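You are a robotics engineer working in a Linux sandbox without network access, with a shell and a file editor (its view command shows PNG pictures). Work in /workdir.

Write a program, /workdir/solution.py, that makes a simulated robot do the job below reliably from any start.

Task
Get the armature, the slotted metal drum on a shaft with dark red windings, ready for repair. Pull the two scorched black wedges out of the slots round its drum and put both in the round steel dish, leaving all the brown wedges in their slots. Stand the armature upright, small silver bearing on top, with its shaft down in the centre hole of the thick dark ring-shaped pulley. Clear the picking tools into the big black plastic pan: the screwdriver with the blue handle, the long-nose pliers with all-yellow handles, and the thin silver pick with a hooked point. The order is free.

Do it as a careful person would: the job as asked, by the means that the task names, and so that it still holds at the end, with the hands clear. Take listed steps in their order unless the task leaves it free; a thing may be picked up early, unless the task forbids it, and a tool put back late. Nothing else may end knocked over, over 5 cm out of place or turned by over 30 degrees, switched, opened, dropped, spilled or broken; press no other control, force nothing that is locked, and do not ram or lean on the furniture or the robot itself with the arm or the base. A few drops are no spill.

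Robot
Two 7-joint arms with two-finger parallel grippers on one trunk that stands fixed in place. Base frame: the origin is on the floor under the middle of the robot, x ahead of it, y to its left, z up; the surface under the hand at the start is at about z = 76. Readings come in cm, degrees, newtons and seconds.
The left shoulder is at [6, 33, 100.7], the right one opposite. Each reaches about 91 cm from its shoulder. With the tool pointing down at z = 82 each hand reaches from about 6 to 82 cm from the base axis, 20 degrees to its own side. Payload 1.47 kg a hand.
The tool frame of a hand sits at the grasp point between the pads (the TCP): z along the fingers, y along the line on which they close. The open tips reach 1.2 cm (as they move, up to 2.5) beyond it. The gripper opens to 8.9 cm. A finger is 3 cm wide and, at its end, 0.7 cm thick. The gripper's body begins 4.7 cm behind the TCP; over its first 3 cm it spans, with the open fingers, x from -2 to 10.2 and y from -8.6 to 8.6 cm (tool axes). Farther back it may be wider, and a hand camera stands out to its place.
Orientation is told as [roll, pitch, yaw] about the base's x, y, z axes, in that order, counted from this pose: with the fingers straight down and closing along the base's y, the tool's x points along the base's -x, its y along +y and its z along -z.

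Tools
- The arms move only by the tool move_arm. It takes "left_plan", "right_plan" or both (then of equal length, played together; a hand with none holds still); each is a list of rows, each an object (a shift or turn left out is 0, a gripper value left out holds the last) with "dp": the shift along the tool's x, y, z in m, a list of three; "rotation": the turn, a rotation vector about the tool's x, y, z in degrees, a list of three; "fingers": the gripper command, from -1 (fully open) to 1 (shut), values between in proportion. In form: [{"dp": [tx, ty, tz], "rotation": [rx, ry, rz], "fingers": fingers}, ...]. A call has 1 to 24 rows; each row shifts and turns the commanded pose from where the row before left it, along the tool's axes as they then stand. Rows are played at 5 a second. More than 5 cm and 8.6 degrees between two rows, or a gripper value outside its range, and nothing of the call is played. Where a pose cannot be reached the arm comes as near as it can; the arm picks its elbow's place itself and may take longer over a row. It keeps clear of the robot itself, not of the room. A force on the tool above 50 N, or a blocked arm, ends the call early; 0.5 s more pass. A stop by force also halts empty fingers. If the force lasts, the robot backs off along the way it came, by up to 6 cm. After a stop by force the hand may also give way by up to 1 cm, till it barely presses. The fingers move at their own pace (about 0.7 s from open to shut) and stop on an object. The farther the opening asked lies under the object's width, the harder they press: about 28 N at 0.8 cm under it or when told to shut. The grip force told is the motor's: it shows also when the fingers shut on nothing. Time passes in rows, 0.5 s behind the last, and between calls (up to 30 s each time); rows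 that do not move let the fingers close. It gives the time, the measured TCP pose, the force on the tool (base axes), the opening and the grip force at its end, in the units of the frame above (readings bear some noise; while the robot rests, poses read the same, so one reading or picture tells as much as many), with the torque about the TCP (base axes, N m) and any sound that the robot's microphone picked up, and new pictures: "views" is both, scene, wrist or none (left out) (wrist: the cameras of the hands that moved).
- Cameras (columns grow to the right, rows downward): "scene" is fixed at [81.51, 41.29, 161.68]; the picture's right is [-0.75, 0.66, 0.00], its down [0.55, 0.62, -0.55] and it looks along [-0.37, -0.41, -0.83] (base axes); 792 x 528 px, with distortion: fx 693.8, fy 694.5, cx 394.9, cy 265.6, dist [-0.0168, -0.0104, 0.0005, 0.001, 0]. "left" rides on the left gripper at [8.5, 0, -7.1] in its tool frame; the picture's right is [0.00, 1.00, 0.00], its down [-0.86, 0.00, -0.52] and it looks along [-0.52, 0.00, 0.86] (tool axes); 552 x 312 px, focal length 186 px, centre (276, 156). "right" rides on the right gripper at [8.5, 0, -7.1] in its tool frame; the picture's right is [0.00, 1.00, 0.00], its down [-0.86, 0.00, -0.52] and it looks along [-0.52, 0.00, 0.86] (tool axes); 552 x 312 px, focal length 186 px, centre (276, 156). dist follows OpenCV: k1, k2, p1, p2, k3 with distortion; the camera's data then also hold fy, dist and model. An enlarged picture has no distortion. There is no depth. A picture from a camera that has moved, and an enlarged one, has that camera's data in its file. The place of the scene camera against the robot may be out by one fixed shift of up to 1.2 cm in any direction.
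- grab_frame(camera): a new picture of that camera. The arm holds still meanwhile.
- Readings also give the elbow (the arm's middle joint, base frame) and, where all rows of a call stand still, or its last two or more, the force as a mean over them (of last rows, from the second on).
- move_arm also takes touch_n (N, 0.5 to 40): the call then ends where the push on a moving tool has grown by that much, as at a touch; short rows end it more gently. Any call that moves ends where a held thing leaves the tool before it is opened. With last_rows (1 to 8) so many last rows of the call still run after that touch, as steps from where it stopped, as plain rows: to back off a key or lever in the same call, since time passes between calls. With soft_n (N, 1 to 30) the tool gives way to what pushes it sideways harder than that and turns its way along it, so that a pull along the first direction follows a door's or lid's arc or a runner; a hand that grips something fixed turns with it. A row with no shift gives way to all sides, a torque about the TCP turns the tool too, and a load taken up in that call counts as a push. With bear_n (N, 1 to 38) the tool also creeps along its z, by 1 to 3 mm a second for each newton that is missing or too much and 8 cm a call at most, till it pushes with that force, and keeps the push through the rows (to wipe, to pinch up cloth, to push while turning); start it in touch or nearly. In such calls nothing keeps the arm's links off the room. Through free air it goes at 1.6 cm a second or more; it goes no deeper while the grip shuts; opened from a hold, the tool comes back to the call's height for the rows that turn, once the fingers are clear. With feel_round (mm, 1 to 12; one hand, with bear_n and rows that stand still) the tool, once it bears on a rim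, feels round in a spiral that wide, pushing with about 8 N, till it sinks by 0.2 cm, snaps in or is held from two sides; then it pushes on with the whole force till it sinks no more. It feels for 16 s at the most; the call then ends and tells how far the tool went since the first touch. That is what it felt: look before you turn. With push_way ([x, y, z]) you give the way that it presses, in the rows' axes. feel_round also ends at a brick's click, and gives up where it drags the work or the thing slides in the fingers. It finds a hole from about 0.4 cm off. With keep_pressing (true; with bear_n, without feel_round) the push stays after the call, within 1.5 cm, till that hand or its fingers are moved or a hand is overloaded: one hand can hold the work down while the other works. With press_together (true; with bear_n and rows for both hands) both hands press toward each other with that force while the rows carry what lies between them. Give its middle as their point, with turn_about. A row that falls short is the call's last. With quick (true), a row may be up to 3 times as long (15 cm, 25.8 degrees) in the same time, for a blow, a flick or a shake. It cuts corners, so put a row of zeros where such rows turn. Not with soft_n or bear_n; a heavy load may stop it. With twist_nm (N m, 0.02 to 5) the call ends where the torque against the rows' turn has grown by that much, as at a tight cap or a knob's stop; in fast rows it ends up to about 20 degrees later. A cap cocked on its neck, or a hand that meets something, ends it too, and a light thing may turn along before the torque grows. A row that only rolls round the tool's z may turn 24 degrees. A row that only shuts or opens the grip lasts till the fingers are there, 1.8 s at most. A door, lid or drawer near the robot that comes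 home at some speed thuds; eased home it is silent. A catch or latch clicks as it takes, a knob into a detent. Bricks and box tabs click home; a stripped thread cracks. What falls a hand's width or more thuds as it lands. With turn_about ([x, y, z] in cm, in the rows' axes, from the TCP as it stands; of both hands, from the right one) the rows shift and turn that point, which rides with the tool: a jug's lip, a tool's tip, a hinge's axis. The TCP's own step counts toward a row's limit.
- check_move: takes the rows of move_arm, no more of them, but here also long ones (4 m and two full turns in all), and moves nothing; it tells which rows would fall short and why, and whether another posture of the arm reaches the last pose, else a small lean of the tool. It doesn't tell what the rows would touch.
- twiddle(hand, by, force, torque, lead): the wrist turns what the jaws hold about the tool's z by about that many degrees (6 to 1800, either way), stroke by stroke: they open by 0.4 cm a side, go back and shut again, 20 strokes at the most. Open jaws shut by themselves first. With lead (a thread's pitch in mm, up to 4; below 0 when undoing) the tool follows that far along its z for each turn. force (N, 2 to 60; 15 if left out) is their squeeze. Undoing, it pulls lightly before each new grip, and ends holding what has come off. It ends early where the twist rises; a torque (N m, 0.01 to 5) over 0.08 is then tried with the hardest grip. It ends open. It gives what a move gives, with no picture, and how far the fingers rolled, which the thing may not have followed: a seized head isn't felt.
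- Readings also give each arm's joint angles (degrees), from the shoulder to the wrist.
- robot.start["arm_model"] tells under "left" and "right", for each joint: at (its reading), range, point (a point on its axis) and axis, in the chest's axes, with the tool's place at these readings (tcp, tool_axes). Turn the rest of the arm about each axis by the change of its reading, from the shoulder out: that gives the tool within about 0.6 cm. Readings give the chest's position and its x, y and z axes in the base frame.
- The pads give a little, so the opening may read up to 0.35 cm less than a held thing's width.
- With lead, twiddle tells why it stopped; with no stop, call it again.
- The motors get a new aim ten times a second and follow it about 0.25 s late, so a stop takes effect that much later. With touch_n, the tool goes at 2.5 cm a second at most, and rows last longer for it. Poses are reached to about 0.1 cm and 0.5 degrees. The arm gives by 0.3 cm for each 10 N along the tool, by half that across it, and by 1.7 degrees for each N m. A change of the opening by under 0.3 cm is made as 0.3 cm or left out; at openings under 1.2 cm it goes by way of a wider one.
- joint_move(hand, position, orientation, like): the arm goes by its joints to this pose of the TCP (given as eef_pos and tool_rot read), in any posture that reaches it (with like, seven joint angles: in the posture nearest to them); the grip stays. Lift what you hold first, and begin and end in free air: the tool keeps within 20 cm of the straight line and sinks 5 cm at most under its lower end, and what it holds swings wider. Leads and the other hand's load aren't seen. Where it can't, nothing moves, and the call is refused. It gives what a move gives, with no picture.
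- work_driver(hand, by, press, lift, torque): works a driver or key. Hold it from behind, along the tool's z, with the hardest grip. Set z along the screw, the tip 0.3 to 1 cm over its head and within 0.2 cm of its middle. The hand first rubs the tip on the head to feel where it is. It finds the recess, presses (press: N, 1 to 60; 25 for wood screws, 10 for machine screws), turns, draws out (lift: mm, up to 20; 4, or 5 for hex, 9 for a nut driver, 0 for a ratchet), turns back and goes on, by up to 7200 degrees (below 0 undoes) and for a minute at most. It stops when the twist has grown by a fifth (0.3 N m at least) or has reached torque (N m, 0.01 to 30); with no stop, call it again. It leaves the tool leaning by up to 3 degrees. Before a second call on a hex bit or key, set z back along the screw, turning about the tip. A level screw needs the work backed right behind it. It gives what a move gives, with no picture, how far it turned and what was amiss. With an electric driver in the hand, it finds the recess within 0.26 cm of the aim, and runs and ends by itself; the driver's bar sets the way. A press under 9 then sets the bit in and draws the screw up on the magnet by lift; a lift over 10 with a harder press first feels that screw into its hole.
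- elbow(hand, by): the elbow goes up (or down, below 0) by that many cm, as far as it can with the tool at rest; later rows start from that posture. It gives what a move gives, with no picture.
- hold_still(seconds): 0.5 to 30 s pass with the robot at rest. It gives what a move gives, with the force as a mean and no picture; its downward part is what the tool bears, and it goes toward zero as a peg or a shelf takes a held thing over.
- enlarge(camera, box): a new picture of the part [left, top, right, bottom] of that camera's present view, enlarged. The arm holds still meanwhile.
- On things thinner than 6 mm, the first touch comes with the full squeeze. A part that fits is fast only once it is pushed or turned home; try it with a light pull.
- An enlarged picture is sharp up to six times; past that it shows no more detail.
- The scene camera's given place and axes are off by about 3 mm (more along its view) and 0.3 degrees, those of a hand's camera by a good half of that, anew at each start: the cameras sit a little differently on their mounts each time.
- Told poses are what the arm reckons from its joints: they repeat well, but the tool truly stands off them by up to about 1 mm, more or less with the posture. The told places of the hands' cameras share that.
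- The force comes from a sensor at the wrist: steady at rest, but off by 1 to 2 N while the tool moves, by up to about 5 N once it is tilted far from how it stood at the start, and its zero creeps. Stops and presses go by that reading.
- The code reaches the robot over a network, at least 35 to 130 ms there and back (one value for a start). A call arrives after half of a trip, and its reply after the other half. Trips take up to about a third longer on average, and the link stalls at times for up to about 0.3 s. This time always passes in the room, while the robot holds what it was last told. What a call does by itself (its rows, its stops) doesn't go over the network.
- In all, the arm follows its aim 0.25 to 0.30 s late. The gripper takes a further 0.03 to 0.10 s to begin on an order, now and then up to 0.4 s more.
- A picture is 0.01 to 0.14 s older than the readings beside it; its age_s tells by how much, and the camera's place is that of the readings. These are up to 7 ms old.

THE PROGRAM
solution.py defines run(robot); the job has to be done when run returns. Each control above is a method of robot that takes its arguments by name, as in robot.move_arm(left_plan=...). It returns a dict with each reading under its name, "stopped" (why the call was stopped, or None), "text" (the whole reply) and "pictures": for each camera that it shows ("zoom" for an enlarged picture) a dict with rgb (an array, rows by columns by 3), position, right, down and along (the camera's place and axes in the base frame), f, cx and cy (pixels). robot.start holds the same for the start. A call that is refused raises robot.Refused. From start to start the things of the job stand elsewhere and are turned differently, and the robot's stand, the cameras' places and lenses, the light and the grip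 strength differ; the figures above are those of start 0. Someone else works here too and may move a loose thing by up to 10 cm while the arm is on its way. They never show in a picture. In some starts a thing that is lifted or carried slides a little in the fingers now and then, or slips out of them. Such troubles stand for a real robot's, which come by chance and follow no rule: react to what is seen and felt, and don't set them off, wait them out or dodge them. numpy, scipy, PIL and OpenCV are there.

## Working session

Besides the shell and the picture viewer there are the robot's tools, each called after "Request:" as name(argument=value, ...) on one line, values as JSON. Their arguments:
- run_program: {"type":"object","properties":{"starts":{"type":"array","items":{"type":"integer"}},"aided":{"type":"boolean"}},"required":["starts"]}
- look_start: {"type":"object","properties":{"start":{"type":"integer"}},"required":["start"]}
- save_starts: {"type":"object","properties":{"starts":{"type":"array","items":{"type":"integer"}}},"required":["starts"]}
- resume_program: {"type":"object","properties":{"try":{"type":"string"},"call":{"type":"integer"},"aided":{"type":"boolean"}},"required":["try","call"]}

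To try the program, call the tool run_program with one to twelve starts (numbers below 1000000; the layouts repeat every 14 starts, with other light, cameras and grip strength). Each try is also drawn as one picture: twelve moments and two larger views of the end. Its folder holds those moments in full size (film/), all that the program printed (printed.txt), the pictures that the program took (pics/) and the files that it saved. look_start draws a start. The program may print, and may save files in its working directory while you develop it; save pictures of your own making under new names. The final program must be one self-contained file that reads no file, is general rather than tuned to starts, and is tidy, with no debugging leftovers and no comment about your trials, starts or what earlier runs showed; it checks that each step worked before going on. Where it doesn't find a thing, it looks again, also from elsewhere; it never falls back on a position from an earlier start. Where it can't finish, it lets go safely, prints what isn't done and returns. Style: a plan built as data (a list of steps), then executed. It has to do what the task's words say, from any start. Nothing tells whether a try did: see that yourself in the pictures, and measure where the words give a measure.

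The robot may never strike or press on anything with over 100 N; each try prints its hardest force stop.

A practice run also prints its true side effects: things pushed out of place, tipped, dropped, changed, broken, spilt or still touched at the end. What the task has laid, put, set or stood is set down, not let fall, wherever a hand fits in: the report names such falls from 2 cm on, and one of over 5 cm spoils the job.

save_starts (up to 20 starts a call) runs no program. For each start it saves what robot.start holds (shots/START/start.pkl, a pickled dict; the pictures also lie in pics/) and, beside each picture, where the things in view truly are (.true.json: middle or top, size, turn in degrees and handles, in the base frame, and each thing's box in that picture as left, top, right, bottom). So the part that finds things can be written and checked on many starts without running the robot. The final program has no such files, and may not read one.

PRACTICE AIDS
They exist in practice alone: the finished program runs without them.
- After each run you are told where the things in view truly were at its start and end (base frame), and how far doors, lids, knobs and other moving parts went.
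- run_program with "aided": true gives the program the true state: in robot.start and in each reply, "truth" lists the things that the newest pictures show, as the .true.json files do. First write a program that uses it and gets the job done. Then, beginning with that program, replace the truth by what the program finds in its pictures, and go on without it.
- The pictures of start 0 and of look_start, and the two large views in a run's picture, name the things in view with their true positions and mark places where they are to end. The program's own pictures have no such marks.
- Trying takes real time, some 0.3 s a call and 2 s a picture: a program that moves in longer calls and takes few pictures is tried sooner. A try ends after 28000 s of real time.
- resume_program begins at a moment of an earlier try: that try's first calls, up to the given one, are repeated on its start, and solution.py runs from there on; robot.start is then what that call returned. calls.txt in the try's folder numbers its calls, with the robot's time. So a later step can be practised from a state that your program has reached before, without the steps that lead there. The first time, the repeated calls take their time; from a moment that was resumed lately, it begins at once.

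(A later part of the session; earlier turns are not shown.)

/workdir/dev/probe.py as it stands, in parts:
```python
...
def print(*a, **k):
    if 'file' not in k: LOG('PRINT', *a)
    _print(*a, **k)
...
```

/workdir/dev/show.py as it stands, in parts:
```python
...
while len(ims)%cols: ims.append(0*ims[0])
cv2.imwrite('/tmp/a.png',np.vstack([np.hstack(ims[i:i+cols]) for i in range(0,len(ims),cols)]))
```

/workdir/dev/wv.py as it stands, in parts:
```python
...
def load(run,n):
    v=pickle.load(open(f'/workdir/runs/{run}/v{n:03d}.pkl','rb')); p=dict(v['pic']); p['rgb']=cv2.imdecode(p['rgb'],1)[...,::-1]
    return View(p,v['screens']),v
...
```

Request:
run_program(starts=[200,201,202,203,204,205,206])

```text
start 200: the program ran to its end; ended at 569 s after 282 calls; force stops 0; side effects: none; picture: runs/029_start200/film.png
truly, at the start (base frame, cm): scorched slot wedge middle [64.1, 5.1, 83.7], turned -132.0 degrees; steel parts dish middle [39.5, -8.4, 78.1], turned 104.0 degrees; scorched slot wedge middle [61.6, 7.0, 83.3], turned -132.0 degrees; armature middle [62.7, 5.2, 80.2], turned -132.0 degrees; pulley bore top [75.2, 8.1, 76.8], turned -90.0 degrees; screwdriver middle [67.0, -15.1, 77.8], turned 17.0 degrees; drain pan middle [28.7, 25.3, 78.9], turned -93.0 degrees; long nose pliers middle [69.5, -19.1, 77.0], turned 14.0 degrees; hook pick middle [59.7, 11.9, 76.9], turned -32.0 degrees; compressor shaft middle [57.6, 25.4, 87.8], turned to -0.0 degrees (shut 0.0, open 360.0); socket wrench middle [53.4, 15.0, 76.8], turned 4.0 degrees; armature bearing middle [60.4, 2.6, 82.9], turned to -0.0 degrees (shut 0.0, open 360.0); compressor middle [58.0, 26.1, 82.0], turned -90.0 degrees; long nose pliers handle middle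 [68.2, -17.8, 77.0], turned to 0.0 degrees (shut 0.0, open 32.0); deep socket middle [64.2, -4.5, 77.3], turned -129.0 degrees; extension bar middle [61.4, -0.6, 77.0], turned -164.0 degrees
truly, at the end (base frame, cm): scorched slot wedge middle [40.2, -9.7, 77.6], turned 143.0 degrees; steel parts dish middle [39.5, -8.4, 78.1], turned 104.0 degrees; scorched slot wedge middle [39.7, -5.9, 77.6], turned -32.0 degrees; armature middle [75.1, 8.0, 82.3], turned 55.0 degrees; screwdriver middle [26.4, 25.5, 77.7], turned 99.0 degrees; drain pan middle [28.3, 25.3, 78.9], turned -93.0 degrees; long nose pliers middle [32.0, 26.9, 76.9], turned 87.0 degrees; hook pick middle [23.5, 25.7, 76.8], turned 88.0 degrees
truly, parts that move: compressor shaft turns from 0 (shut) to 360 (open) degrees: -0 at the start, -0 to -0 on the way, -0 at the end; armature bearing turns from 0 (shut) to 360 (open) degrees: -0 at the start, -88.7 to -0 on the way, -88.7 at the end; long nose pliers handle turns from 0 (shut) to 32 (open) degrees: 0 at the start, 0 to 0 on the way, 0 at the end; puller tip slides from -50 (shut) to 20 (open) mm: -0 at the start, -0 to -0 on the way, -0 at the end; puller right jaw turns from -8 (shut) to 30 (open) degrees: -0 at the start, -0 to -0 on the way, -0 at the end; pulley bearing turns from 0 (shut) to 360 (open) degrees: -0 at the start, -0 to -0 on the way, -0 at the end; puller screw turns from 0 (shut) to 360 (open) degrees: -0 at the start, -0 to -0 on the way, -0 at the end; puller left jaw turns from -8 (shut) to 30 (open) degrees: -0 at the start, -0 to -0 on the way, -0 at the end
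Setback on the way to 'the armature stands upright in the pulley': the armature slipped out of the fingers.
The job is done.

start 201: the program ran to its end; ended at 583 s after 311 calls; force stops 0; side effects: none; picture: runs/029_start201/film.png
truly, at the start (base frame, cm): scorched slot wedge middle [69.1, 5.1, 83.7], turned -132.0 degrees; steel parts dish middle [45.3, -31.9, 78.1], turned -3.0 degrees; scorched slot wedge middle [66.6, 7.0, 83.3], turned -132.0 degrees; armature middle [67.7, 5.2, 80.2], turned -132.0 degrees; pulley bore top [80.2, 8.1, 76.8], turned -90.0 degrees; screwdriver middle [72.0, -15.1, 77.8], turned 17.0 degrees; drain pan middle [34.1, -4.2, 78.9], turned -75.0 degrees; long nose pliers middle [74.5, -19.1, 77.0], turned 14.0 degrees; hook pick middle [64.7, 11.9, 76.9], turned -32.0 degrees; armature bearing middle [65.4, 2.6, 82.9], turned to -0.0 degrees (shut 0.0, open 360.0); compressor shaft middle [62.6, 25.4, 87.8], turned to -0.0 degrees (shut 0.0, open 360.0); wire scrap middle [59.5, 3.4, 76.6], turned -82.0 degrees; extension bar middle [66.4, -0.6, 77.0], turned -164.0 degrees; deep socket middle [69.2, -4.5, 77.3], turned -129.0 degrees; long nose pliers handle middle [73.2, -17.8, 77.0], turned to 0.0 degrees (shut 0.0, open 32.0); slot wedge middle [68.3, 7.5, 82.8], turned -132.0 degrees
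truly, at the end (base frame, cm): scorched slot wedge middle [45.1, -29.8, 77.6], turned 46.0 degrees; steel parts dish middle [45.3, -31.9, 78.1], turned -3.0 degrees; armature middle [80.0, 8.0, 82.3], turned 32.0 degrees; screwdriver middle [33.3, -4.5, 77.7], turned -76.0 degrees; drain pan middle [34.5, -4.2, 78.9], turned -74.0 degrees; long nose pliers middle [37.6, -5.5, 76.9], turned -75.0 degrees; hook pick middle [30.9, -5.4, 76.8], turned -74.0 degrees
truly, parts that move: armature bearing turns from 0 (shut) to 360 (open) degrees: -0 at the start, -4 to -0 on the way, -4 at the end; compressor shaft turns from 0 (shut) to 360 (open) degrees: -0 at the start, -0 to -0 on the way, -0 at the end; long nose pliers handle turns from 0 (shut) to 32 (open) degrees: 0 at the start, 0 to 0 on the way, 0 at the end; puller tip slides from -50 (shut) to 20 (open) mm: -0 at the start, -0 to -0 on the way, -0 at the end; puller right jaw turns from -8 (shut) to 30 (open) degrees: -0 at the start, -0 to -0 on the way, -0 at the end; pulley bearing turns from 0 (shut) to 360 (open) degrees: 0 at the start, 0 to 0 on the way, -0 at the end; puller screw turns from 0 (shut) to 360 (open) degrees: -0 at the start, -0 to -0 on the way, -0 at the end
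Setback on the way to 'both scorched wedges lie in the dish': the wedge slipped out of the fingers.
Setback on the way to 'both scorched wedges lie in the dish': the wedge slipped out of the fingers.
The job is done.

start 202: the program ran to its end; ended at 527 s after 265 calls; force stops 0; side effects: none; picture: runs/029_start202/film.png
truly, at the start (base frame, cm): scorched slot wedge middle [64.1, 5.1, 83.7], turned -132.0 degrees; steel parts dish middle [36.8, -12.0, 78.1], turned 7.0 degrees; scorched slot wedge middle [61.6, 7.0, 83.3], turned -132.0 degrees; armature middle [62.7, 5.2, 80.2], turned -132.0 degrees; pulley bore top [75.2, 8.1, 76.8], turned -90.0 degrees; screwdriver middle [67.0, -15.1, 77.8], turned 17.0 degrees; drain pan middle [33.5, 12.3, 78.9], turned -80.0 degrees; long nose pliers middle [69.5, -19.1, 77.0], turned 14.0 degrees; hook pick middle [59.7, 11.9, 76.9], turned -32.0 degrees; compressor shaft middle [57.6, 25.4, 87.8], turned to -0.0 degrees (shut 0.0, open 360.0); compressor middle [58.0, 26.1, 82.0], turned -90.0 degrees; socket wrench middle [53.4, 15.0, 76.8], turned 4.0 degrees; cold chisel middle [62.9, 18.3, 77.0], turned 1.0 degrees; armature bearing middle [60.4, 2.6, 82.9], turned to -0.0 degrees (shut 0.0, open 360.0); wire scrap middle [54.5, 3.4, 76.6], turned -82.0 degrees; screw middle [67.9, 22.0, 76.8], turned -60.0 degrees
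truly, at the end (base frame, cm): steel parts dish middle [36.8, -12.0, 78.1], turned 7.0 degrees; scorched slot wedge middle [37.0, -13.9, 77.6], turned -39.0 degrees; armature middle [75.3, 8.5, 82.3], turned 30.0 degrees; screwdriver middle [31.5, 12.0, 77.7], turned 108.0 degrees; drain pan middle [33.5, 12.3, 78.9], turned -80.0 degrees; long nose pliers middle [36.7, 14.8, 76.9], turned 100.0 degrees; hook pick middle [29.5, 12.1, 76.8], turned -79.0 degrees
truly, parts that move: compressor shaft turns from 0 (shut) to 360 (open) degrees: -0 at the start, -0 to -0 on the way, -0 at the end; armature bearing turns from 0 (shut) to 360 (open) degrees: -0 at the start, -3 to -0 on the way, -3 at the end; long nose pliers handle turns from 0 (shut) to 32 (open) degrees: 0 at the start, 0 to 0 on the way, 0 at the end; puller tip slides from -50 (shut) to 20 (open) mm: -0 at the start, -0 to -0 on the way, -0 at the end; puller right jaw turns from -8 (shut) to 30 (open) degrees: -0 at the start, -0 to -0 on the way, -0 at the end; pulley bearing turns from 0 (shut) to 360 (open) degrees: -0 at the start, -0 to -0 on the way, 0 at the end; puller left jaw turns from -8 (shut) to 30 (open) degrees: -0 at the start, -0 to -0 on the way, -0 at the end; puller screw turns from 0 (shut) to 360 (open) degrees: -0 at the start, -0 to -0 on the way, -0 at the end
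The job is done.

start 203: the program ran to its end; ended at 596 s after 286 calls; force stops 0; side effects: none; picture: runs/029_start203/film.png
truly, at the start (base frame, cm): scorched slot wedge middle [64.1, 0.1, 83.7], turned -132.0 degrees; steel parts dish middle [38.5, -24.5, 78.1], turned -83.0 degrees; scorched slot wedge middle [61.6, 2.0, 83.3], turned -132.0 degrees; armature middle [62.7, 0.2, 80.2], turned -132.0 degrees; pulley bore top [75.2, 3.1, 76.8], turned -90.0 degrees; screwdriver middle [67.0, -20.1, 77.8], turned 17.0 degrees; drain pan middle [30.8, 20.9, 78.9], turned -163.0 degrees; long nose pliers middle [69.5, -24.1, 77.0], turned 14.0 degrees; hook pick middle [59.7, 6.9, 76.9], turned -32.0 degrees; compressor shaft middle [57.6, 20.4, 87.8], turned to -0.0 degrees (shut 0.0, open 360.0); compressor middle [58.0, 21.1, 82.0], turned -90.0 degrees; socket wrench middle [53.4, 10.0, 76.8], turned 4.0 degrees; armature bearing middle [60.4, -2.4, 82.9], turned to -0.0 degrees (shut 0.0, open 360.0); slot wedge middle [63.3, 2.5, 82.8], turned -132.0 degrees; slot wedge middle [64.2, 1.8, 82.9], turned -132.0 degrees; wire scrap middle [54.5, -1.6, 76.6], turned -82.0 degrees
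truly, at the end (base frame, cm): scorched slot wedge middle [39.0, -22.4, 77.6], turned 88.0 degrees; steel parts dish middle [38.5, -24.5, 78.1], turned -83.0 degrees; scorched slot wedge middle [39.0, -26.5, 77.6], turned -59.0 degrees; armature middle [75.0, 3.3, 82.3], turned 31.0 degrees; screwdriver middle [30.4, 22.4, 77.7], turned 19.0 degrees; drain pan middle [30.9, 21.1, 78.9], turned -164.0 degrees; long nose pliers middle [33.9, 18.1, 76.9], turned 16.0 degrees; hook pick middle [29.7, 25.4, 77.1], turned 16.0 degrees
truly, parts that move: compressor shaft turns from 0 (shut) to 360 (open) degrees: -0 at the start, -0 to -0 on the way, -0 at the end; armature bearing turns from 0 (shut) to 360 (open) degrees: -0 at the start, -0.8 to 0.8 on the way, -0.7 at the end; long nose pliers handle turns from 0 (shut) to 32 (open) degrees: 0 at the start, 0 to 0 on the way, 0 at the end; puller tip slides from -50 (shut) to 20 (open) mm: -0 at the start, -0 to -0 on the way, -0 at the end; puller right jaw turns from -8 (shut) to 30 (open) degrees: -0 at the start, -0 to -0 on the way, -0 at the end; pulley bearing turns from 0 (shut) to 360 (open) degrees: -0 at the start, -0 to -0 on the way, -0 at the end; puller screw turns from 0 (shut) to 360 (open) degrees: -0 at the start, -0 to -0 on the way, -0 at the end
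The job is done.

start 204: the program ran to its end; ended at 525 s after 268 calls; force stops 0; side effects: none; picture: runs/029_start204/film.png
truly, at the start (base frame, cm): scorched slot wedge middle [64.1, 5.1, 83.7], turned -132.0 degrees; steel parts dish middle [33.1, -14.8, 78.1], turned 59.0 degrees; scorched slot wedge middle [61.6, 7.0, 83.3], turned -132.0 degrees; armature middle [62.7, 5.2, 80.2], turned -132.0 degrees; pulley bore top [75.2, 8.1, 76.8], turned -90.0 degrees; screwdriver middle [67.0, -15.1, 77.8], turned 17.0 degrees; drain pan middle [27.7, 17.6, 78.9], turned -84.0 degrees; long nose pliers middle [69.5, -19.1, 77.0], turned 14.0 degrees; hook pick middle [59.7, 11.9, 76.9], turned -32.0 degrees; compressor shaft middle [57.6, 25.4, 87.8], turned to -0.0 degrees (shut 0.0, open 360.0); compressor middle [58.0, 26.1, 82.0], turned -90.0 degrees; socket wrench middle [53.4, 15.0, 76.8], turned 4.0 degrees; armature bearing middle [60.4, 2.6, 82.9], turned to -0.0 degrees (shut 0.0, open 360.0); cold chisel middle [62.9, 18.3, 77.0], turned 1.0 degrees; slot wedge middle [65.4, 5.2, 82.4], turned -132.0 degrees; 8 mm spanner middle [66.1, 12.4, 76.7], turned 147.0 degrees
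truly, at the end (base frame, cm): steel parts dish middle [33.1, -14.8, 78.1], turned 59.0 degrees; armature middle [75.0, 8.2, 82.3], turned 35.0 degrees; screwdriver middle [26.1, 17.4, 77.7], turned 107.0 degrees; drain pan middle [27.8, 17.7, 78.9], turned -84.0 degrees; long nose pliers middle [31.5, 19.8, 76.9], turned 94.0 degrees; hook pick middle [23.8, 17.3, 76.8], turned -85.0 degrees
truly, parts that move: compressor shaft turns from 0 (shut) to 360 (open) degrees: -0 at the start, -0 to -0 on the way, -0 at the end; armature bearing turns from 0 (shut) to 360 (open) degrees: -0 at the start, -6.8 to -0 on the way, -6.8 at the end; long nose pliers handle turns from 0 (shut) to 32 (open) degrees: 0 at the start, 0 to 0 on the way, 0 at the end; puller tip slides from -50 (shut) to 20 (open) mm: -0 at the start, -0 to -0 on the way, -0 at the end; puller right jaw turns from -8 (shut) to 30 (open) degrees: -0 at the start, -0 to -0 on the way, -0 at the end; pulley bearing turns from 0 (shut) to 360 (open) degrees: -0 at the start, -0 to -0 on the way, 0 at the end; puller left jaw turns from -8 (shut) to 30 (open) degrees: -0 at the start, -0 to -0 on the way, -0 at the end; puller screw turns from 0 (shut) to 360 (open) degrees: -0 at the start, -0 to -0 on the way, -0 at the end
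The job is done.

start 205: the program ran to its end; ended at 561 s after 269 calls; force stops 0; side effects: none; picture: runs/029_start205/film.png
truly, at the start (base frame, cm): scorched slot wedge middle [64.1, 5.1, 83.7], turned -132.0 degrees; steel parts dish middle [38.9, -19.1, 78.1], turned -174.0 degrees; scorched slot wedge middle [61.6, 7.0, 83.3], turned -132.0 degrees; armature middle [62.7, 5.2, 80.2], turned -132.0 degrees; pulley bore top [75.2, 8.1, 76.8], turned -90.0 degrees; screwdriver middle [67.0, -15.1, 77.8], turned 17.0 degrees; drain pan middle [29.0, 33.1, 78.9], turned -111.0 degrees; long nose pliers middle [69.5, -19.1, 77.0], turned 14.0 degrees; hook pick middle [59.7, 11.9, 76.9], turned -32.0 degrees; compressor shaft middle [57.6, 25.4, 87.8], turned to -0.0 degrees (shut 0.0, open 360.0); compressor middle [58.0, 26.1, 82.0], turned -90.0 degrees; socket wrench middle [53.4, 15.0, 76.8], turned 4.0 degrees; armature bearing middle [60.4, 2.6, 82.9], turned to -0.0 degrees (shut 0.0, open 360.0); slot wedge middle [64.2, 6.8, 82.9], turned -132.0 degrees; cold chisel middle [62.9, 18.3, 77.0], turned 1.0 degrees; wire scrap middle [54.5, 3.4, 76.6], turned -82.0 degrees
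truly, at the end (base frame, cm): steel parts dish middle [38.9, -19.1, 78.1], turned -174.0 degrees; armature middle [75.0, 8.0, 82.3], turned 30.0 degrees; screwdriver middle [27.2, 33.7, 77.7], turned 76.0 degrees; drain pan middle [29.0, 33.0, 78.9], turned -111.0 degrees; long nose pliers middle [33.2, 33.4, 76.9], turned 68.0 degrees; hook pick middle [24.6, 34.7, 76.8], turned 69.0 degrees; long nose pliers handle middle [31.3, 33.2, 76.9], turned to 0.0 degrees (shut 0.0, open 32.0)
truly, parts that move: compressor shaft turns from 0 (shut) to 360 (open) degrees: -0 at the start, -0 to -0 on the way, -0 at the end; armature bearing turns from 0 (shut) to 360 (open) degrees: -0 at the start, -0.1 to 2.8 on the way, 0.7 at the end; long nose pliers handle turns from 0 (shut) to 32 (open) degrees: 0 at the start, 0 to 0 on the way, 0 at the end; puller tip slides from -50 (shut) to 20 (open) mm: -0 at the start, -0 to -0 on the way, -0 at the end; puller right jaw turns from -8 (shut) to 30 (open) degrees: -0 at the start, -0 to -0 on the way, -0 at the end; pulley bearing turns from 0 (shut) to 360 (open) degrees: -0 at the start, -0 to -0 on the way, -0 at the end; puller screw turns from 0 (shut) to 360 (open) degrees: -0 at the start, -0 to -0 on the way, -0 at the end
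The job is done.

start 206: the program ran to its end; ended at 618 s after 292 calls; force stops 0; side effects: none; picture: runs/029_start206/film.png
truly, at the start (base frame, cm): scorched slot wedge middle [69.1, 10.1, 83.7], turned -132.0 degrees; steel parts dish middle [43.1, -28.2, 78.1], turned -20.0 degrees; scorched slot wedge middle [66.6, 12.0, 83.3], turned -132.0 degrees; armature middle [67.7, 10.2, 80.2], turned -132.0 degrees; pulley bore top [80.2, 13.1, 76.8], turned -90.0 degrees; screwdriver middle [72.0, -10.1, 77.8], turned 17.0 degrees; drain pan middle [36.2, 40.8, 78.9], turned -50.0 degrees; long nose pliers middle [74.5, -14.1, 77.0], turned 14.0 degrees; hook pick middle [64.7, 16.9, 76.9], turned -32.0 degrees; compressor shaft middle [62.6, 30.4, 87.8], turned to -0.0 degrees (shut 0.0, open 360.0); socket wrench middle [58.4, 20.0, 76.8], turned 4.0 degrees; compressor middle [63.0, 31.1, 82.0], turned -90.0 degrees; armature bearing middle [65.4, 7.6, 82.9], turned to -0.0 degrees (shut 0.0, open 360.0); cold chisel middle [67.9, 23.3, 77.0], turned 1.0 degrees; slot wedge middle [70.4, 10.2, 82.4], turned -132.0 degrees; extension bar middle [66.4, 4.4, 77.0], turned -164.0 degrees
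truly, at the end (base frame, cm): steel parts dish middle [43.1, -28.2, 78.1], turned -20.0 degrees; armature middle [80.1, 13.2, 82.3], turned 33.0 degrees; screwdriver middle [35.2, 40.1, 77.7], turned 130.0 degrees; drain pan middle [36.2, 40.6, 78.9], turned -50.0 degrees; long nose pliers middle [39.1, 41.3, 76.9], turned -50.0 degrees; hook pick middle [33.3, 38.2, 76.8], turned -50.0 degrees; long nose pliers handle middle [39.8, 43.0, 76.9], turned to 0.0 degrees (shut 0.0, open 32.0)
truly, parts that move: compressor shaft turns from 0 (shut) to 360 (open) degrees: -0 at the start, -0 to -0 on the way, -0 at the end; armature bearing turns from 0 (shut) to 360 (open) degrees: -0 at the start, -1.8 to -0 on the way, -1.7 at the end; long nose pliers handle turns from 0 (shut) to 32 (open) degrees: 0 at the start, 0 to 0 on the way, 0 at the end; puller tip slides from -50 (shut) to 20 (open) mm: -0 at the start, -0 to -0 on the way, -0 at the end; puller right jaw turns from -8 (shut) to 30 (open) degrees: -0 at the start, -0 to -0 on the way, -0 at the end; pulley bearing turns from 0 (shut) to 360 (open) degrees: -0 at the start, -0 to -0 on the way, 0 at the end
The job is done.
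```

```bash
cd /workdir; ls runs/029_start200 runs/029_start200/pics | head -80; cat dev/mont.py
```

```text
runs/029_start200:
calls.txt
film
film.png
pics
printed.txt
solution.py

runs/029_start200/pics:
000_left.json
000_left.png
000_right.json
000_right.png
000_scene.json
000_scene.png
009_left.json
009_left.png
012_left.json
012_left.png
016_right.json
016_right.png
022_right.json
022_right.png
026_zoom.json
026_zoom.png
027_right.json
027_right.png
028_zoom.json
028_zoom.png
029_zoom.json
029_zoom.png
033_zoom.json
033_zoom.png
040_zoom.json
040_zoom.png
041_zoom.json
041_zoom.png
044_zoom.json
044_zoom.png
048_zoom.json
048_zoom.png
054_zoom.json
054_zoom.png
073_zoom.json
073_zoom.png
074_left.json
074_left.png
075_zoom.json
075_zoom.png
078_zoom.json
078_zoom.png
079_zoom.json
079_zoom.png
085_zoom.json
085_zoom.png
095_left.json
095_left.png
096_zoom.json
096_zoom.png
106_zoom.json
106_zoom.png
107_zoom.json
107_zoom.png
108_zoom.json
108_zoom.png
109_zoom.json
109_zoom.png
115_zoom.json
115_zoom.png
116_zoom.json
116_zoom.png
122_left.json
122_left.png
125_left.json
125_left.png
129_right.json
129_right.png
134_right.json
134_right.png
138_zoom.json
import sys, cv2, numpy as np
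out=sys.argv[1]; cols=int(sys.argv[2]); W=int(sys.argv[3]); fs=sys.argv[4:]
ims=[]
for f in fs:
    im=cv2.imread(f)
    if im is None: print('missing',f); continue
    im=cv2.resize(im,(W,int(im.shape[0]*W/im.shape[1])),interpolation=cv2.INTER_CUBIC if W>im.shape[1] else cv2.INTER_AREA)
    cv2.putText(im,'/'.join(f.split('/')[-2:])[-40:],(4,14),0,0.45,(0,255,255),1)
    ims.append(im)
H=max(i.shape[0] for i in ims)
rows=(len(ims)+cols-1)//cols
M=np.zeros((rows*H,cols*W,3),np.uint8)
for i,im in enumerate(ims): M[(i//cols)*H:(i//cols)*H+im.shape[0],(i%cols)*W:(i%cols+1)*W]=im
cv2.imwrite(out,M)
```

View /workdir/runs/029_start200/film.png

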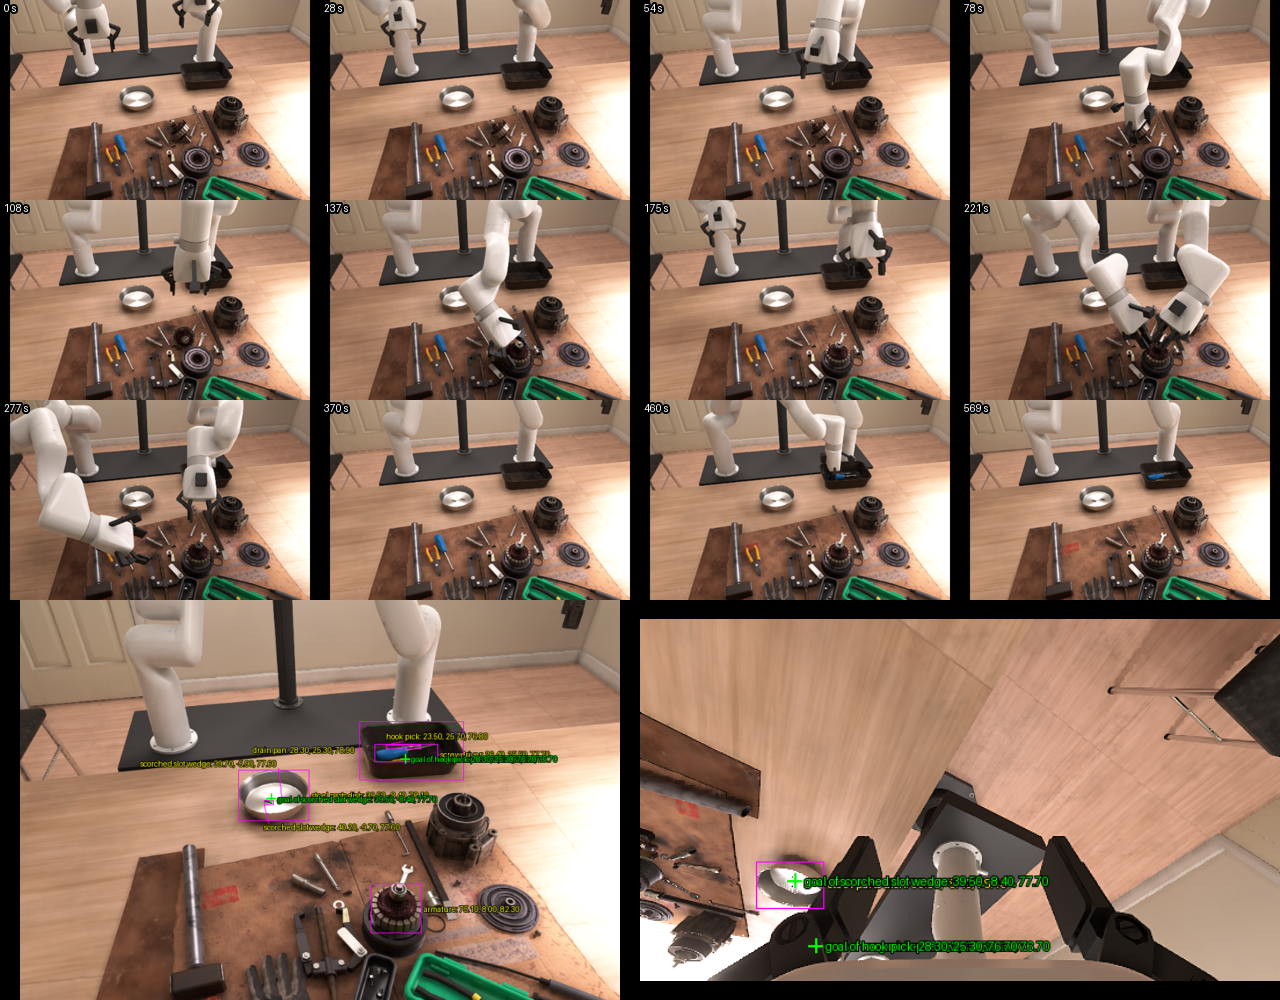

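```bash
cd /workdir; cat > dev/ends.py <<'E'
# ends.py RUNPREFIX... -> /tmp/a.png : the last dish and armature close-ups of each try
import sys, glob, cv2, numpy as np
tiles=[]
for d in sorted(sum([glob.glob('runs/%s*'%p) for p in sys.argv[1:]],[])):
    z=sorted(glob.glob(d+'/pics/*_zoom.png'), key=lambda f:int(f.split('/')[-1].split('_')[0]))
    row=[]
    for f in (z[-3], z[-1]):
        im=cv2.imread(f); h,w=im.shape[:2]; im=im[:, (w-h)//2:(w+h)//2]; im=cv2.resize(im,(250,250),interpolation=cv2.INTER_AREA)
        cv2.putText(im,d.split('start')[-1]+' '+f.split('/')[-1][:3],(4,16),0,0.55,(0,255,255),2); row.append(im)
    tiles.append(np.hstack(row))
while len(tiles)%3: tiles.append(np.zeros_like(tiles[0]))
cv2.imwrite('/tmp/a.png',np.vstack([np.hstack(tiles[i:i+3]) for i in range(0,len(tiles),3)]))
E
python3 dev/ends.py 029
```

```text
(no output)
```

View /tmp/a.png

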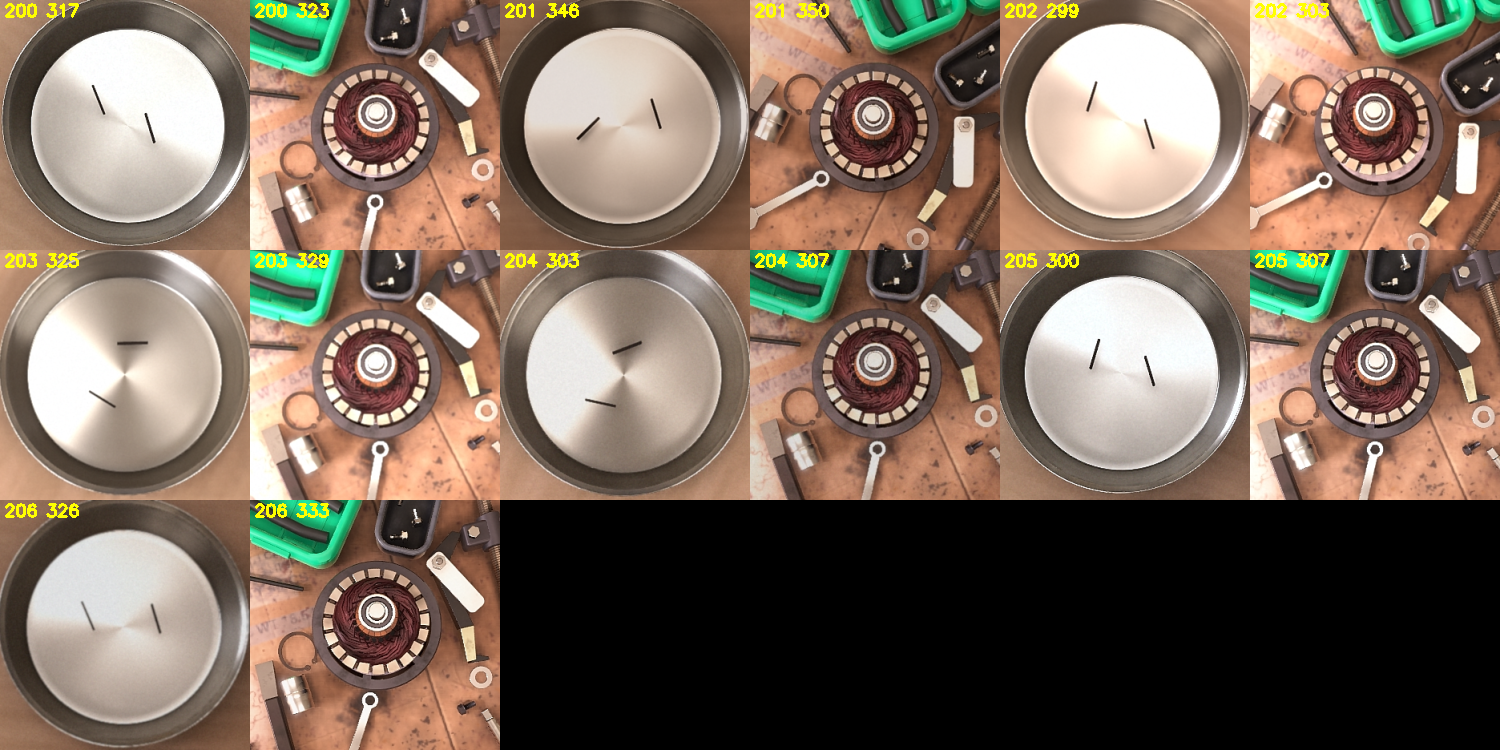

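```bash
cd /workdir; sed -n 95,190p runs/029_start201/calls.txt | cut -c1-170
```

```text
95 153.1 s move_arm
96 156.0 s move_arm
97 161.4 s move_arm
98 162.7 s move_arm
99 162.8 s enlarge
100 162.9 s enlarge
101 164.5 s move_arm
102 169.2 s move_arm
103 171.9 s move_arm
104 172.7 s move_arm
105 174.0 s move_arm
106 176.2 s move_arm
107 180.7 s move_arm
108 180.8 s grab_frame
109 185.1 s move_arm
110 186.3 s move_arm
111 187.6 s move_arm
112 189.3 s move_arm
113 190.4 s move_arm
114 192.0 s move_arm
115 193.2 s move_arm
116 195.9 s joint_move
117 196.7 s move_arm
118 200.1 s joint_move
119 200.9 s move_arm
120 202.4 s move_arm
121 202.5 s enlarge
122 202.6 s enlarge
123 206.0 s joint_move
124 206.7 s move_arm
125 206.8 s enlarge
126 208.2 s enlarge
127 210.8 s joint_move
128 211.5 s move_arm
129 211.5 s enlarge
130 211.7 s enlarge
131 214.2 s joint_move
132 215.0 s move_arm
133 217.7 s joint_move
134 218.5 s move_arm
135 219.8 s move_arm
136 219.9 s enlarge
137 220.0 s enlarge
138 222.7 s joint_move
139 223.5 s move_arm
140 227.3 s joint_move
141 228.1 s move_arm
142 232.6 s move_arm
143 235.0 s joint_move
144 235.8 s move_arm
145 237.1 s move_arm
146 240.2 s move_arm
147 245.6 s move_arm
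148 246.9 s move_arm
149 246.9 s enlarge
150 247.1 s enlarge
151 248.7 s move_arm
152 253.4 s move_arm
153 256.1 s move_arm
154 256.9 s move_arm
155 258.1 s move_arm
156 260.2 s move_arm
157 264.0 s move_arm
158 265.2 s move_arm
159 266.8 s move_arm
160 267.7 s move_arm
161 268.9 s move_arm
162 270.4 s move_arm
163 271.4 s move_arm
164 273.9 s joint_move
165 274.6 s move_arm
166 278.2 s joint_move
167 278.9 s move_arm
168 280.5 s move_arm
169 280.6 s enlarge
170 280.6 s enlarge
171 282.0 s joint_move
172 282.9 s move_arm
173 282.9 s enlarge
174 283.1 s enlarge
175 283.2 s enlarge
176 283.4 s enlarge
177 287.5 s joint_move
178 288.2 s move_arm
179 294.4 s move_arm
180 294.4 s enlarge
181 296.0 s move_arm
182 297.6 s move_arm
183 301.2 s move_arm
184 301.9 s move_arm
185 303.1 s move_arm
186 305.3 s move_arm
187 306.5 s move_arm
188 308.1 s move_arm
189 309.0 s move_arm
190 312.5 s joint_move
```

```bash
cd /workdir; grep -h -A3 "ROUTE wedge" runs/0*/log.txt | grep -v "^--" | grep -v "wedges (" | cut -c1-130 | head -150; python3 - <<'E'
import json,glob
for f in glob.glob('/workdir/shots/0/pics/*scene*.true.json')[:1]:
    t=json.load(open(f))
    for x in (t if isinstance(t,list) else t.get('things',t)):
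        if 'wedge' in x['name']: print(x)
E
```

```text
ROUTE wedge left (0, 0, 18, -96) t 253
  feel left 3.65 z 88.78
PRINT Setback on the way to 'one scorched wedge lies in the dish': the hand met something on its way.
  v42 dish 0.88 err [-0.15, -0.05] 0 
ROUTE wedge left (0, 0, 0, 4) t 588
  v129 wedges true [[38.9, -26.8, 77.6], [54.8, -15.1, 76.7]]
  v130 wedges true [[38.9, -26.8, 77.6], [54.8, -15.1, 76.7]]
ROUTE wedge right (0, 0, 0, -9) t 273
  feel right 0.86 z 78.96
  clasp right 0.4
ROUTE wedge right (0, 0, 28, 1) t 510
  v122 wedges true [[71.6, -2.4, 77.4], [36.3, -15.6, 77.6]]
  v123 wedges true [[71.6, -2.4, 77.4], [36.3, -15.6, 77.6]]
ROUTE wedge right (0, 0, 18, 1) t 538
  v145 wedges true [[71.6, -2.4, 77.4]]
  v146 wedges true [[71.6, -2.4, 77.4]]
ROUTE wedge right (0, 180, -15, 1) t 568
  v166 wedges true [[71.6, -2.4, 77.4]]
  v168 wedges true [[71.6, -2.4, 77.4]]
ROUTE wedge right (0, 180, 0, 12) t 270
  v42 wedges true [[65.8, -3.0, 76.7], [80.8, 9.9, 83.7]]
  feel right 0.89 z 78.98
ROUTE wedge right (0, 180, 0, 21) t 335
  feel right 0.47 z 78.57
  clasp right 0.4 N 22.6
ROUTE wedge right (0, 0, 18, -5) t 247
  feel right 0.16 z 85.35
  v49 wedges true [[71.6, 7.5, 83.7], [69.5, -2.0, 76.6]]
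ROUTE wedge left (0, 180, 10, -5) t 281
  v66 wedges true [[71.6, 7.5, 83.7], [69.5, -2.0, 76.6]]
  v67 wedges true [[71.6, 7.5, 83.7], [69.5, -2.0, 76.6]]
  v68 wedges true [[71.6, 7.5, 83.7], [69.5, -2.0, 76.6]]
ROUTE wedge right (0, 180, -15, -5) t 311
  v74 wedges true [[71.6, 7.5, 83.7], [69.5, -2.0, 76.6]]
  v75 wedges true [[71.6, 7.5, 83.7], [69.5, -2.0, 76.6]]
  v76 wedges true [[71.6, 7.5, 83.7], [69.5, -2.0, 76.6]]
ROUTE wedge right (0, 180, 0, -5) t 338
  feel right 0.2 z 85.04
  v92 wedges true [[71.6, 7.5, 83.7], [69.5, -2.0, 76.6]]
  v93 wedges true [[71.6, 7.5, 83.7], [69.5, -2.0, 76.6]]
ROUTE wedge right (0, 0, 28, -5) t 370
ROUTE wedge right (0, 0, 18, -5) t 396
  v130 wedges true [[71.6, 7.5, 83.7], [69.5, -2.0, 76.6]]
  v131 wedges true [[71.6, 7.5, 83.7], [69.5, -2.0, 76.6]]
ROUTE wedge left (0, 180, 10, -5) t 423
  v145 wedges true [[71.6, 7.5, 83.7], [69.5, -2.0, 76.6]]
  v146 wedges true [[71.6, 7.5, 83.7], [69.5, -2.0, 76.6]]
  v147 wedges true [[71.6, 7.5, 83.7], [69.5, -2.0, 76.6]]
ROUTE wedge right (0, 180, -15, -5) t 447
  v151 wedges true [[71.6, 7.5, 83.7], [69.5, -2.0, 76.6]]
  v152 wedges true [[71.6, 7.5, 83.7], [69.5, -2.0, 76.6]]
  v153 wedges true [[71.6, 7.5, 83.7], [69.5, -2.0, 76.6]]
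ROUTE wedge right (0, 180, 0, -5) t 469
  v166 wedges true [[71.6, 7.5, 83.7], [69.5, -2.0, 76.6]]
  v167 wedges true [[71.6, 7.5, 83.7], [69.5, -2.0, 76.6]]
  v168 wedges true [[71.6, 7.5, 83.7], [69.5, -2.0, 76.6]]
ROUTE wedge right (0, 0, 28, -5) t 495
  v184 wedges true [[71.6, 7.5, 83.7], [69.5, -2.0, 76.6]]
ROUTE wedge right (0, 0, 18, -5) t 516
  v200 wedges true [[71.6, 7.5, 83.7], [69.5, -2.0, 76.6]]
  v201 wedges true [[71.6, 7.5, 83.7], [69.5, -2.0, 76.6]]
ROUTE wedge right (0, 0, 10, -5) t 715
  v246 wedges true [[71.6, 7.5, 83.7], [69.5, -2.0, 76.6]]
  v247 wedges true [[71.6, 7.5, 83.7], [69.5, -2.0, 76.6]]
ROUTE wedge left (0, 180, 10, -5) t 749
  v263 wedges true [[71.6, 7.5, 83.7], [69.5, -2.0, 76.6]]
  v264 wedges true [[71.6, 7.5, 83.7], [69.5, -2.0, 76.6]]
  v265 wedges true [[71.6, 7.5, 83.7], [69.5, -2.0, 76.6]]
ROUTE wedge left (0, 180, 18, -5) t 771
  v273 wedges true [[71.6, 7.5, 83.7], [69.5, -2.0, 76.6]]
ROUTE wedge left (0, 180, 18, -5) t 792
  v281 wedges true [[71.6, 7.5, 83.7], [69.5, -2.0, 76.6]]
  v282 wedges true [[71.6, 7.5, 83.7], [69.5, -2.0, 76.6]]
ROUTE wedge right (0, 0, 10, -5) t 816
ROUTE wedge left (0, 180, 10, -5) t 849
  v307 wedges true [[71.6, 7.5, 83.7], [69.5, -2.0, 76.6]]
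  v308 wedges true [[71.6, 7.5, 83.7], [69.5, -2.0, 76.6]]
  v309 wedges true [[71.6, 7.5, 83.7], [69.5, -2.0, 76.6]]
ROUTE wedge right (0, 0, 18, -5) t 876
  v316 wedges true [[71.6, 7.5, 83.7], [69.5, -2.0, 76.6]]
  v317 wedges true [[71.6, 7.5, 83.7], [69.5, -2.0, 76.6]]
ROUTE wedge right (0, 180, 0, -5) t 897
  v331 wedges true [[71.6, 7.5, 83.7], [69.5, -2.0, 76.6]]
  v332 wedges true [[71.6, 7.5, 83.7], [69.5, -2.0, 76.6]]
  v333 wedges true [[71.6, 7.5, 83.7], [69.5, -2.0, 76.6]]
ROUTE wedge right (0, 180, -15, -5) t 921
  v347 wedges true [[71.6, 7.5, 83.7], [69.5, -2.0, 76.6]]
  v348 wedges true [[71.6, 7.5, 83.7], [69.5, -2.0, 76.6]]
  v349 wedges true [[71.6, 7.5, 83.7], [69.5, -2.0, 76.6]]
ROUTE wedge right (0, 0, 28, -5) t 944
  v364 wedges true [[71.6, 7.5, 83.7], [69.5, -2.0, 76.6]]
  v365 wedges true [[71.6, 7.5, 83.7], [69.5, -2.0, 76.6]]
ROUTE wedge right (0, 0, 10, -5) t 965
ROUTE wedge left (0, 180, 10, -5) t 993
  v395 wedges true [[71.6, 7.5, 83.7], [69.5, -2.0, 76.6]]
  v396 wedges true [[71.6, 7.5, 83.7], [69.5, -2.0, 76.6]]
  v397 wedges true [[71.6, 7.5, 83.7], [69.5, -2.0, 76.6]]
ROUTE wedge right (0, 0, 0, -10) t 288
  feel right 0.95 z 79.05
PRINT Setback on the way to 'one scorched wedge lies in the dish': the fingers closed to 0.00 cm, not on something 0.25 cm wide.
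ROUTE wedge right (0, 180, 0, -10) t 324
  feel right 0.94 z 79.04
PRINT Setback on the way to 'one scorched wedge lies in the dish': the fingers closed to 0.00 cm, not on something 0.25 cm wide.
ROUTE wedge right (0, 0, 10, -11) t 359
  feel right 0.95 z 79.27
PRINT Setback on the way to 'one scorched wedge lies in the dish': the fingers closed to 0.00 cm, not on something 0.25 cm wide.
ROUTE wedge right (0, 180, 10, -10) t 395
  feel right 0.94 z 79.26
PRINT Setback on the way to 'one scorched wedge lies in the dish': the fingers closed to 0.00 cm, not on something 0.25 cm wide.
ROUTE wedge left (0, 180, 10, -9) t 434
  feel left 0.96 z 79.28
PRINT Setback on the way to 'one scorched wedge lies in the dish': the fingers closed to 0.00 cm, not on something 0.25 cm wide.
ROUTE wedge left (0, 180, 18, 9) t 471
  feel left 0.94 z 79.37
PRINT Setback on the way to 'both scorched wedges lie in the dish': the fingers closed to 0.00 cm, not on something 0.25 cm wide.
ROUTE wedge right (0, 0, 0, 5) t 504
  feel right 0.94 z 79.04
PRINT Setback on the way to 'both scorched wedges lie in the dish': the fingers closed to 0.00 cm, not on something 0.25 cm wide.
ROUTE wedge right (0, 0, 18, 6) t 532
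  feel right 0.17 z 85.43
  feel right 0.96 z 79.4
ROUTE wedge right (0, 180, 0, 6) t 562
  feel right 0.96 z 79.05
PRINT Setback on the way to 'both scorched wedges lie in the dish': the fingers closed to 0.00 cm, not on something 0.25 cm wide.
ROUTE wedge right (0, 180, 18, 7) t 592
  feel right 0.92 z 79.36
PRINT Setback on the way to 'both scorched wedges lie in the dish': the fingers closed to 0.00 cm, not on something 0.25 cm wide.
ROUTE wedge right (0, 0, 10, 7) t 622
  feel right 0.93 z 79.25
PRINT Setback on the way to 'both scorched wedges lie in the dish': the fingers closed to 0.00 cm, not on something 0.25 cm wide.
ROUTE wedge right (0, 180, 10, 7) t 1232
  feel right 0.93 z 79.25
PRINT Setback on the way to 'one scorched wedge lies in the dish': the fingers closed to 0.00 cm, not on something 0.25 cm wide.
ROUTE wedge right (0, 0, 0, 7) t 1268
  feel right 0.94 z 79.04
PRINT Setback on the way to 'one scorched wedge lies in the dish': the fingers closed to 0.00 cm, not on something 0.25 cm wide.
ROUTE wedge right (0, 0, 18, 7) t 1304
  feel right 0.95 z 79.39
PRINT Setback on the way to 'one scorched wedge lies in the dish': the fingers closed to 0.00 cm, not on something 0.25 cm wide.
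ROUTE wedge right (0, 0, -15, 7) t 1339
  feel right 0.96 z 79.36
  clasp right 0.4 N 25.5
ROUTE wedge right (0, 180, 0, 7) t 1376
  feel right 0.93 z 79.03
PRINT Setback on the way to 'one scorched wedge lies in the dish': the fingers closed to 0.00 cm, not on something 0.25 cm wide.
ROUTE wedge right (0, 180, 18, 7) t 1414
  feel right 0.93 z 79.37
PRINT Setback on the way to 'one scorched wedge lies in the dish': the fingers closed to 0.00 cm, not on something 0.25 cm wide.
ROUTE wedge right (0, 180, -15, 8) t 1452
  feel right 0.93 z 79.33
{'name': 'scorched slot wedge', 'centre': [64.1, 5.1, 83.7], 'size': [0.4, 0.3, 2.0], 'yaw': -132.0, 'tilt': 53, 'foot_top_z': [82.9, 84.4], 'box': [313, 341, 315, 357]}
{'name': 'scorched slot wedge', 'centre': [61.6, 7.0, 83.3], 'size': [0.4, 0.4, 2.0], 'yaw': -132.0, 'tilt': 53, 'foot_top_z': [82.5, 84.0], 'box': [337, 340, 340, 356]}
{'name': 'slot wedge', 'centre': [64.2, 6.8, 82.9], 'size': [0.4, 0.2, 2.0], 'yaw': -132.0, 'tilt': 53, 'foot_top_z': [82.1, 83.7], 'box': [322, 353, 323, 369]}
```

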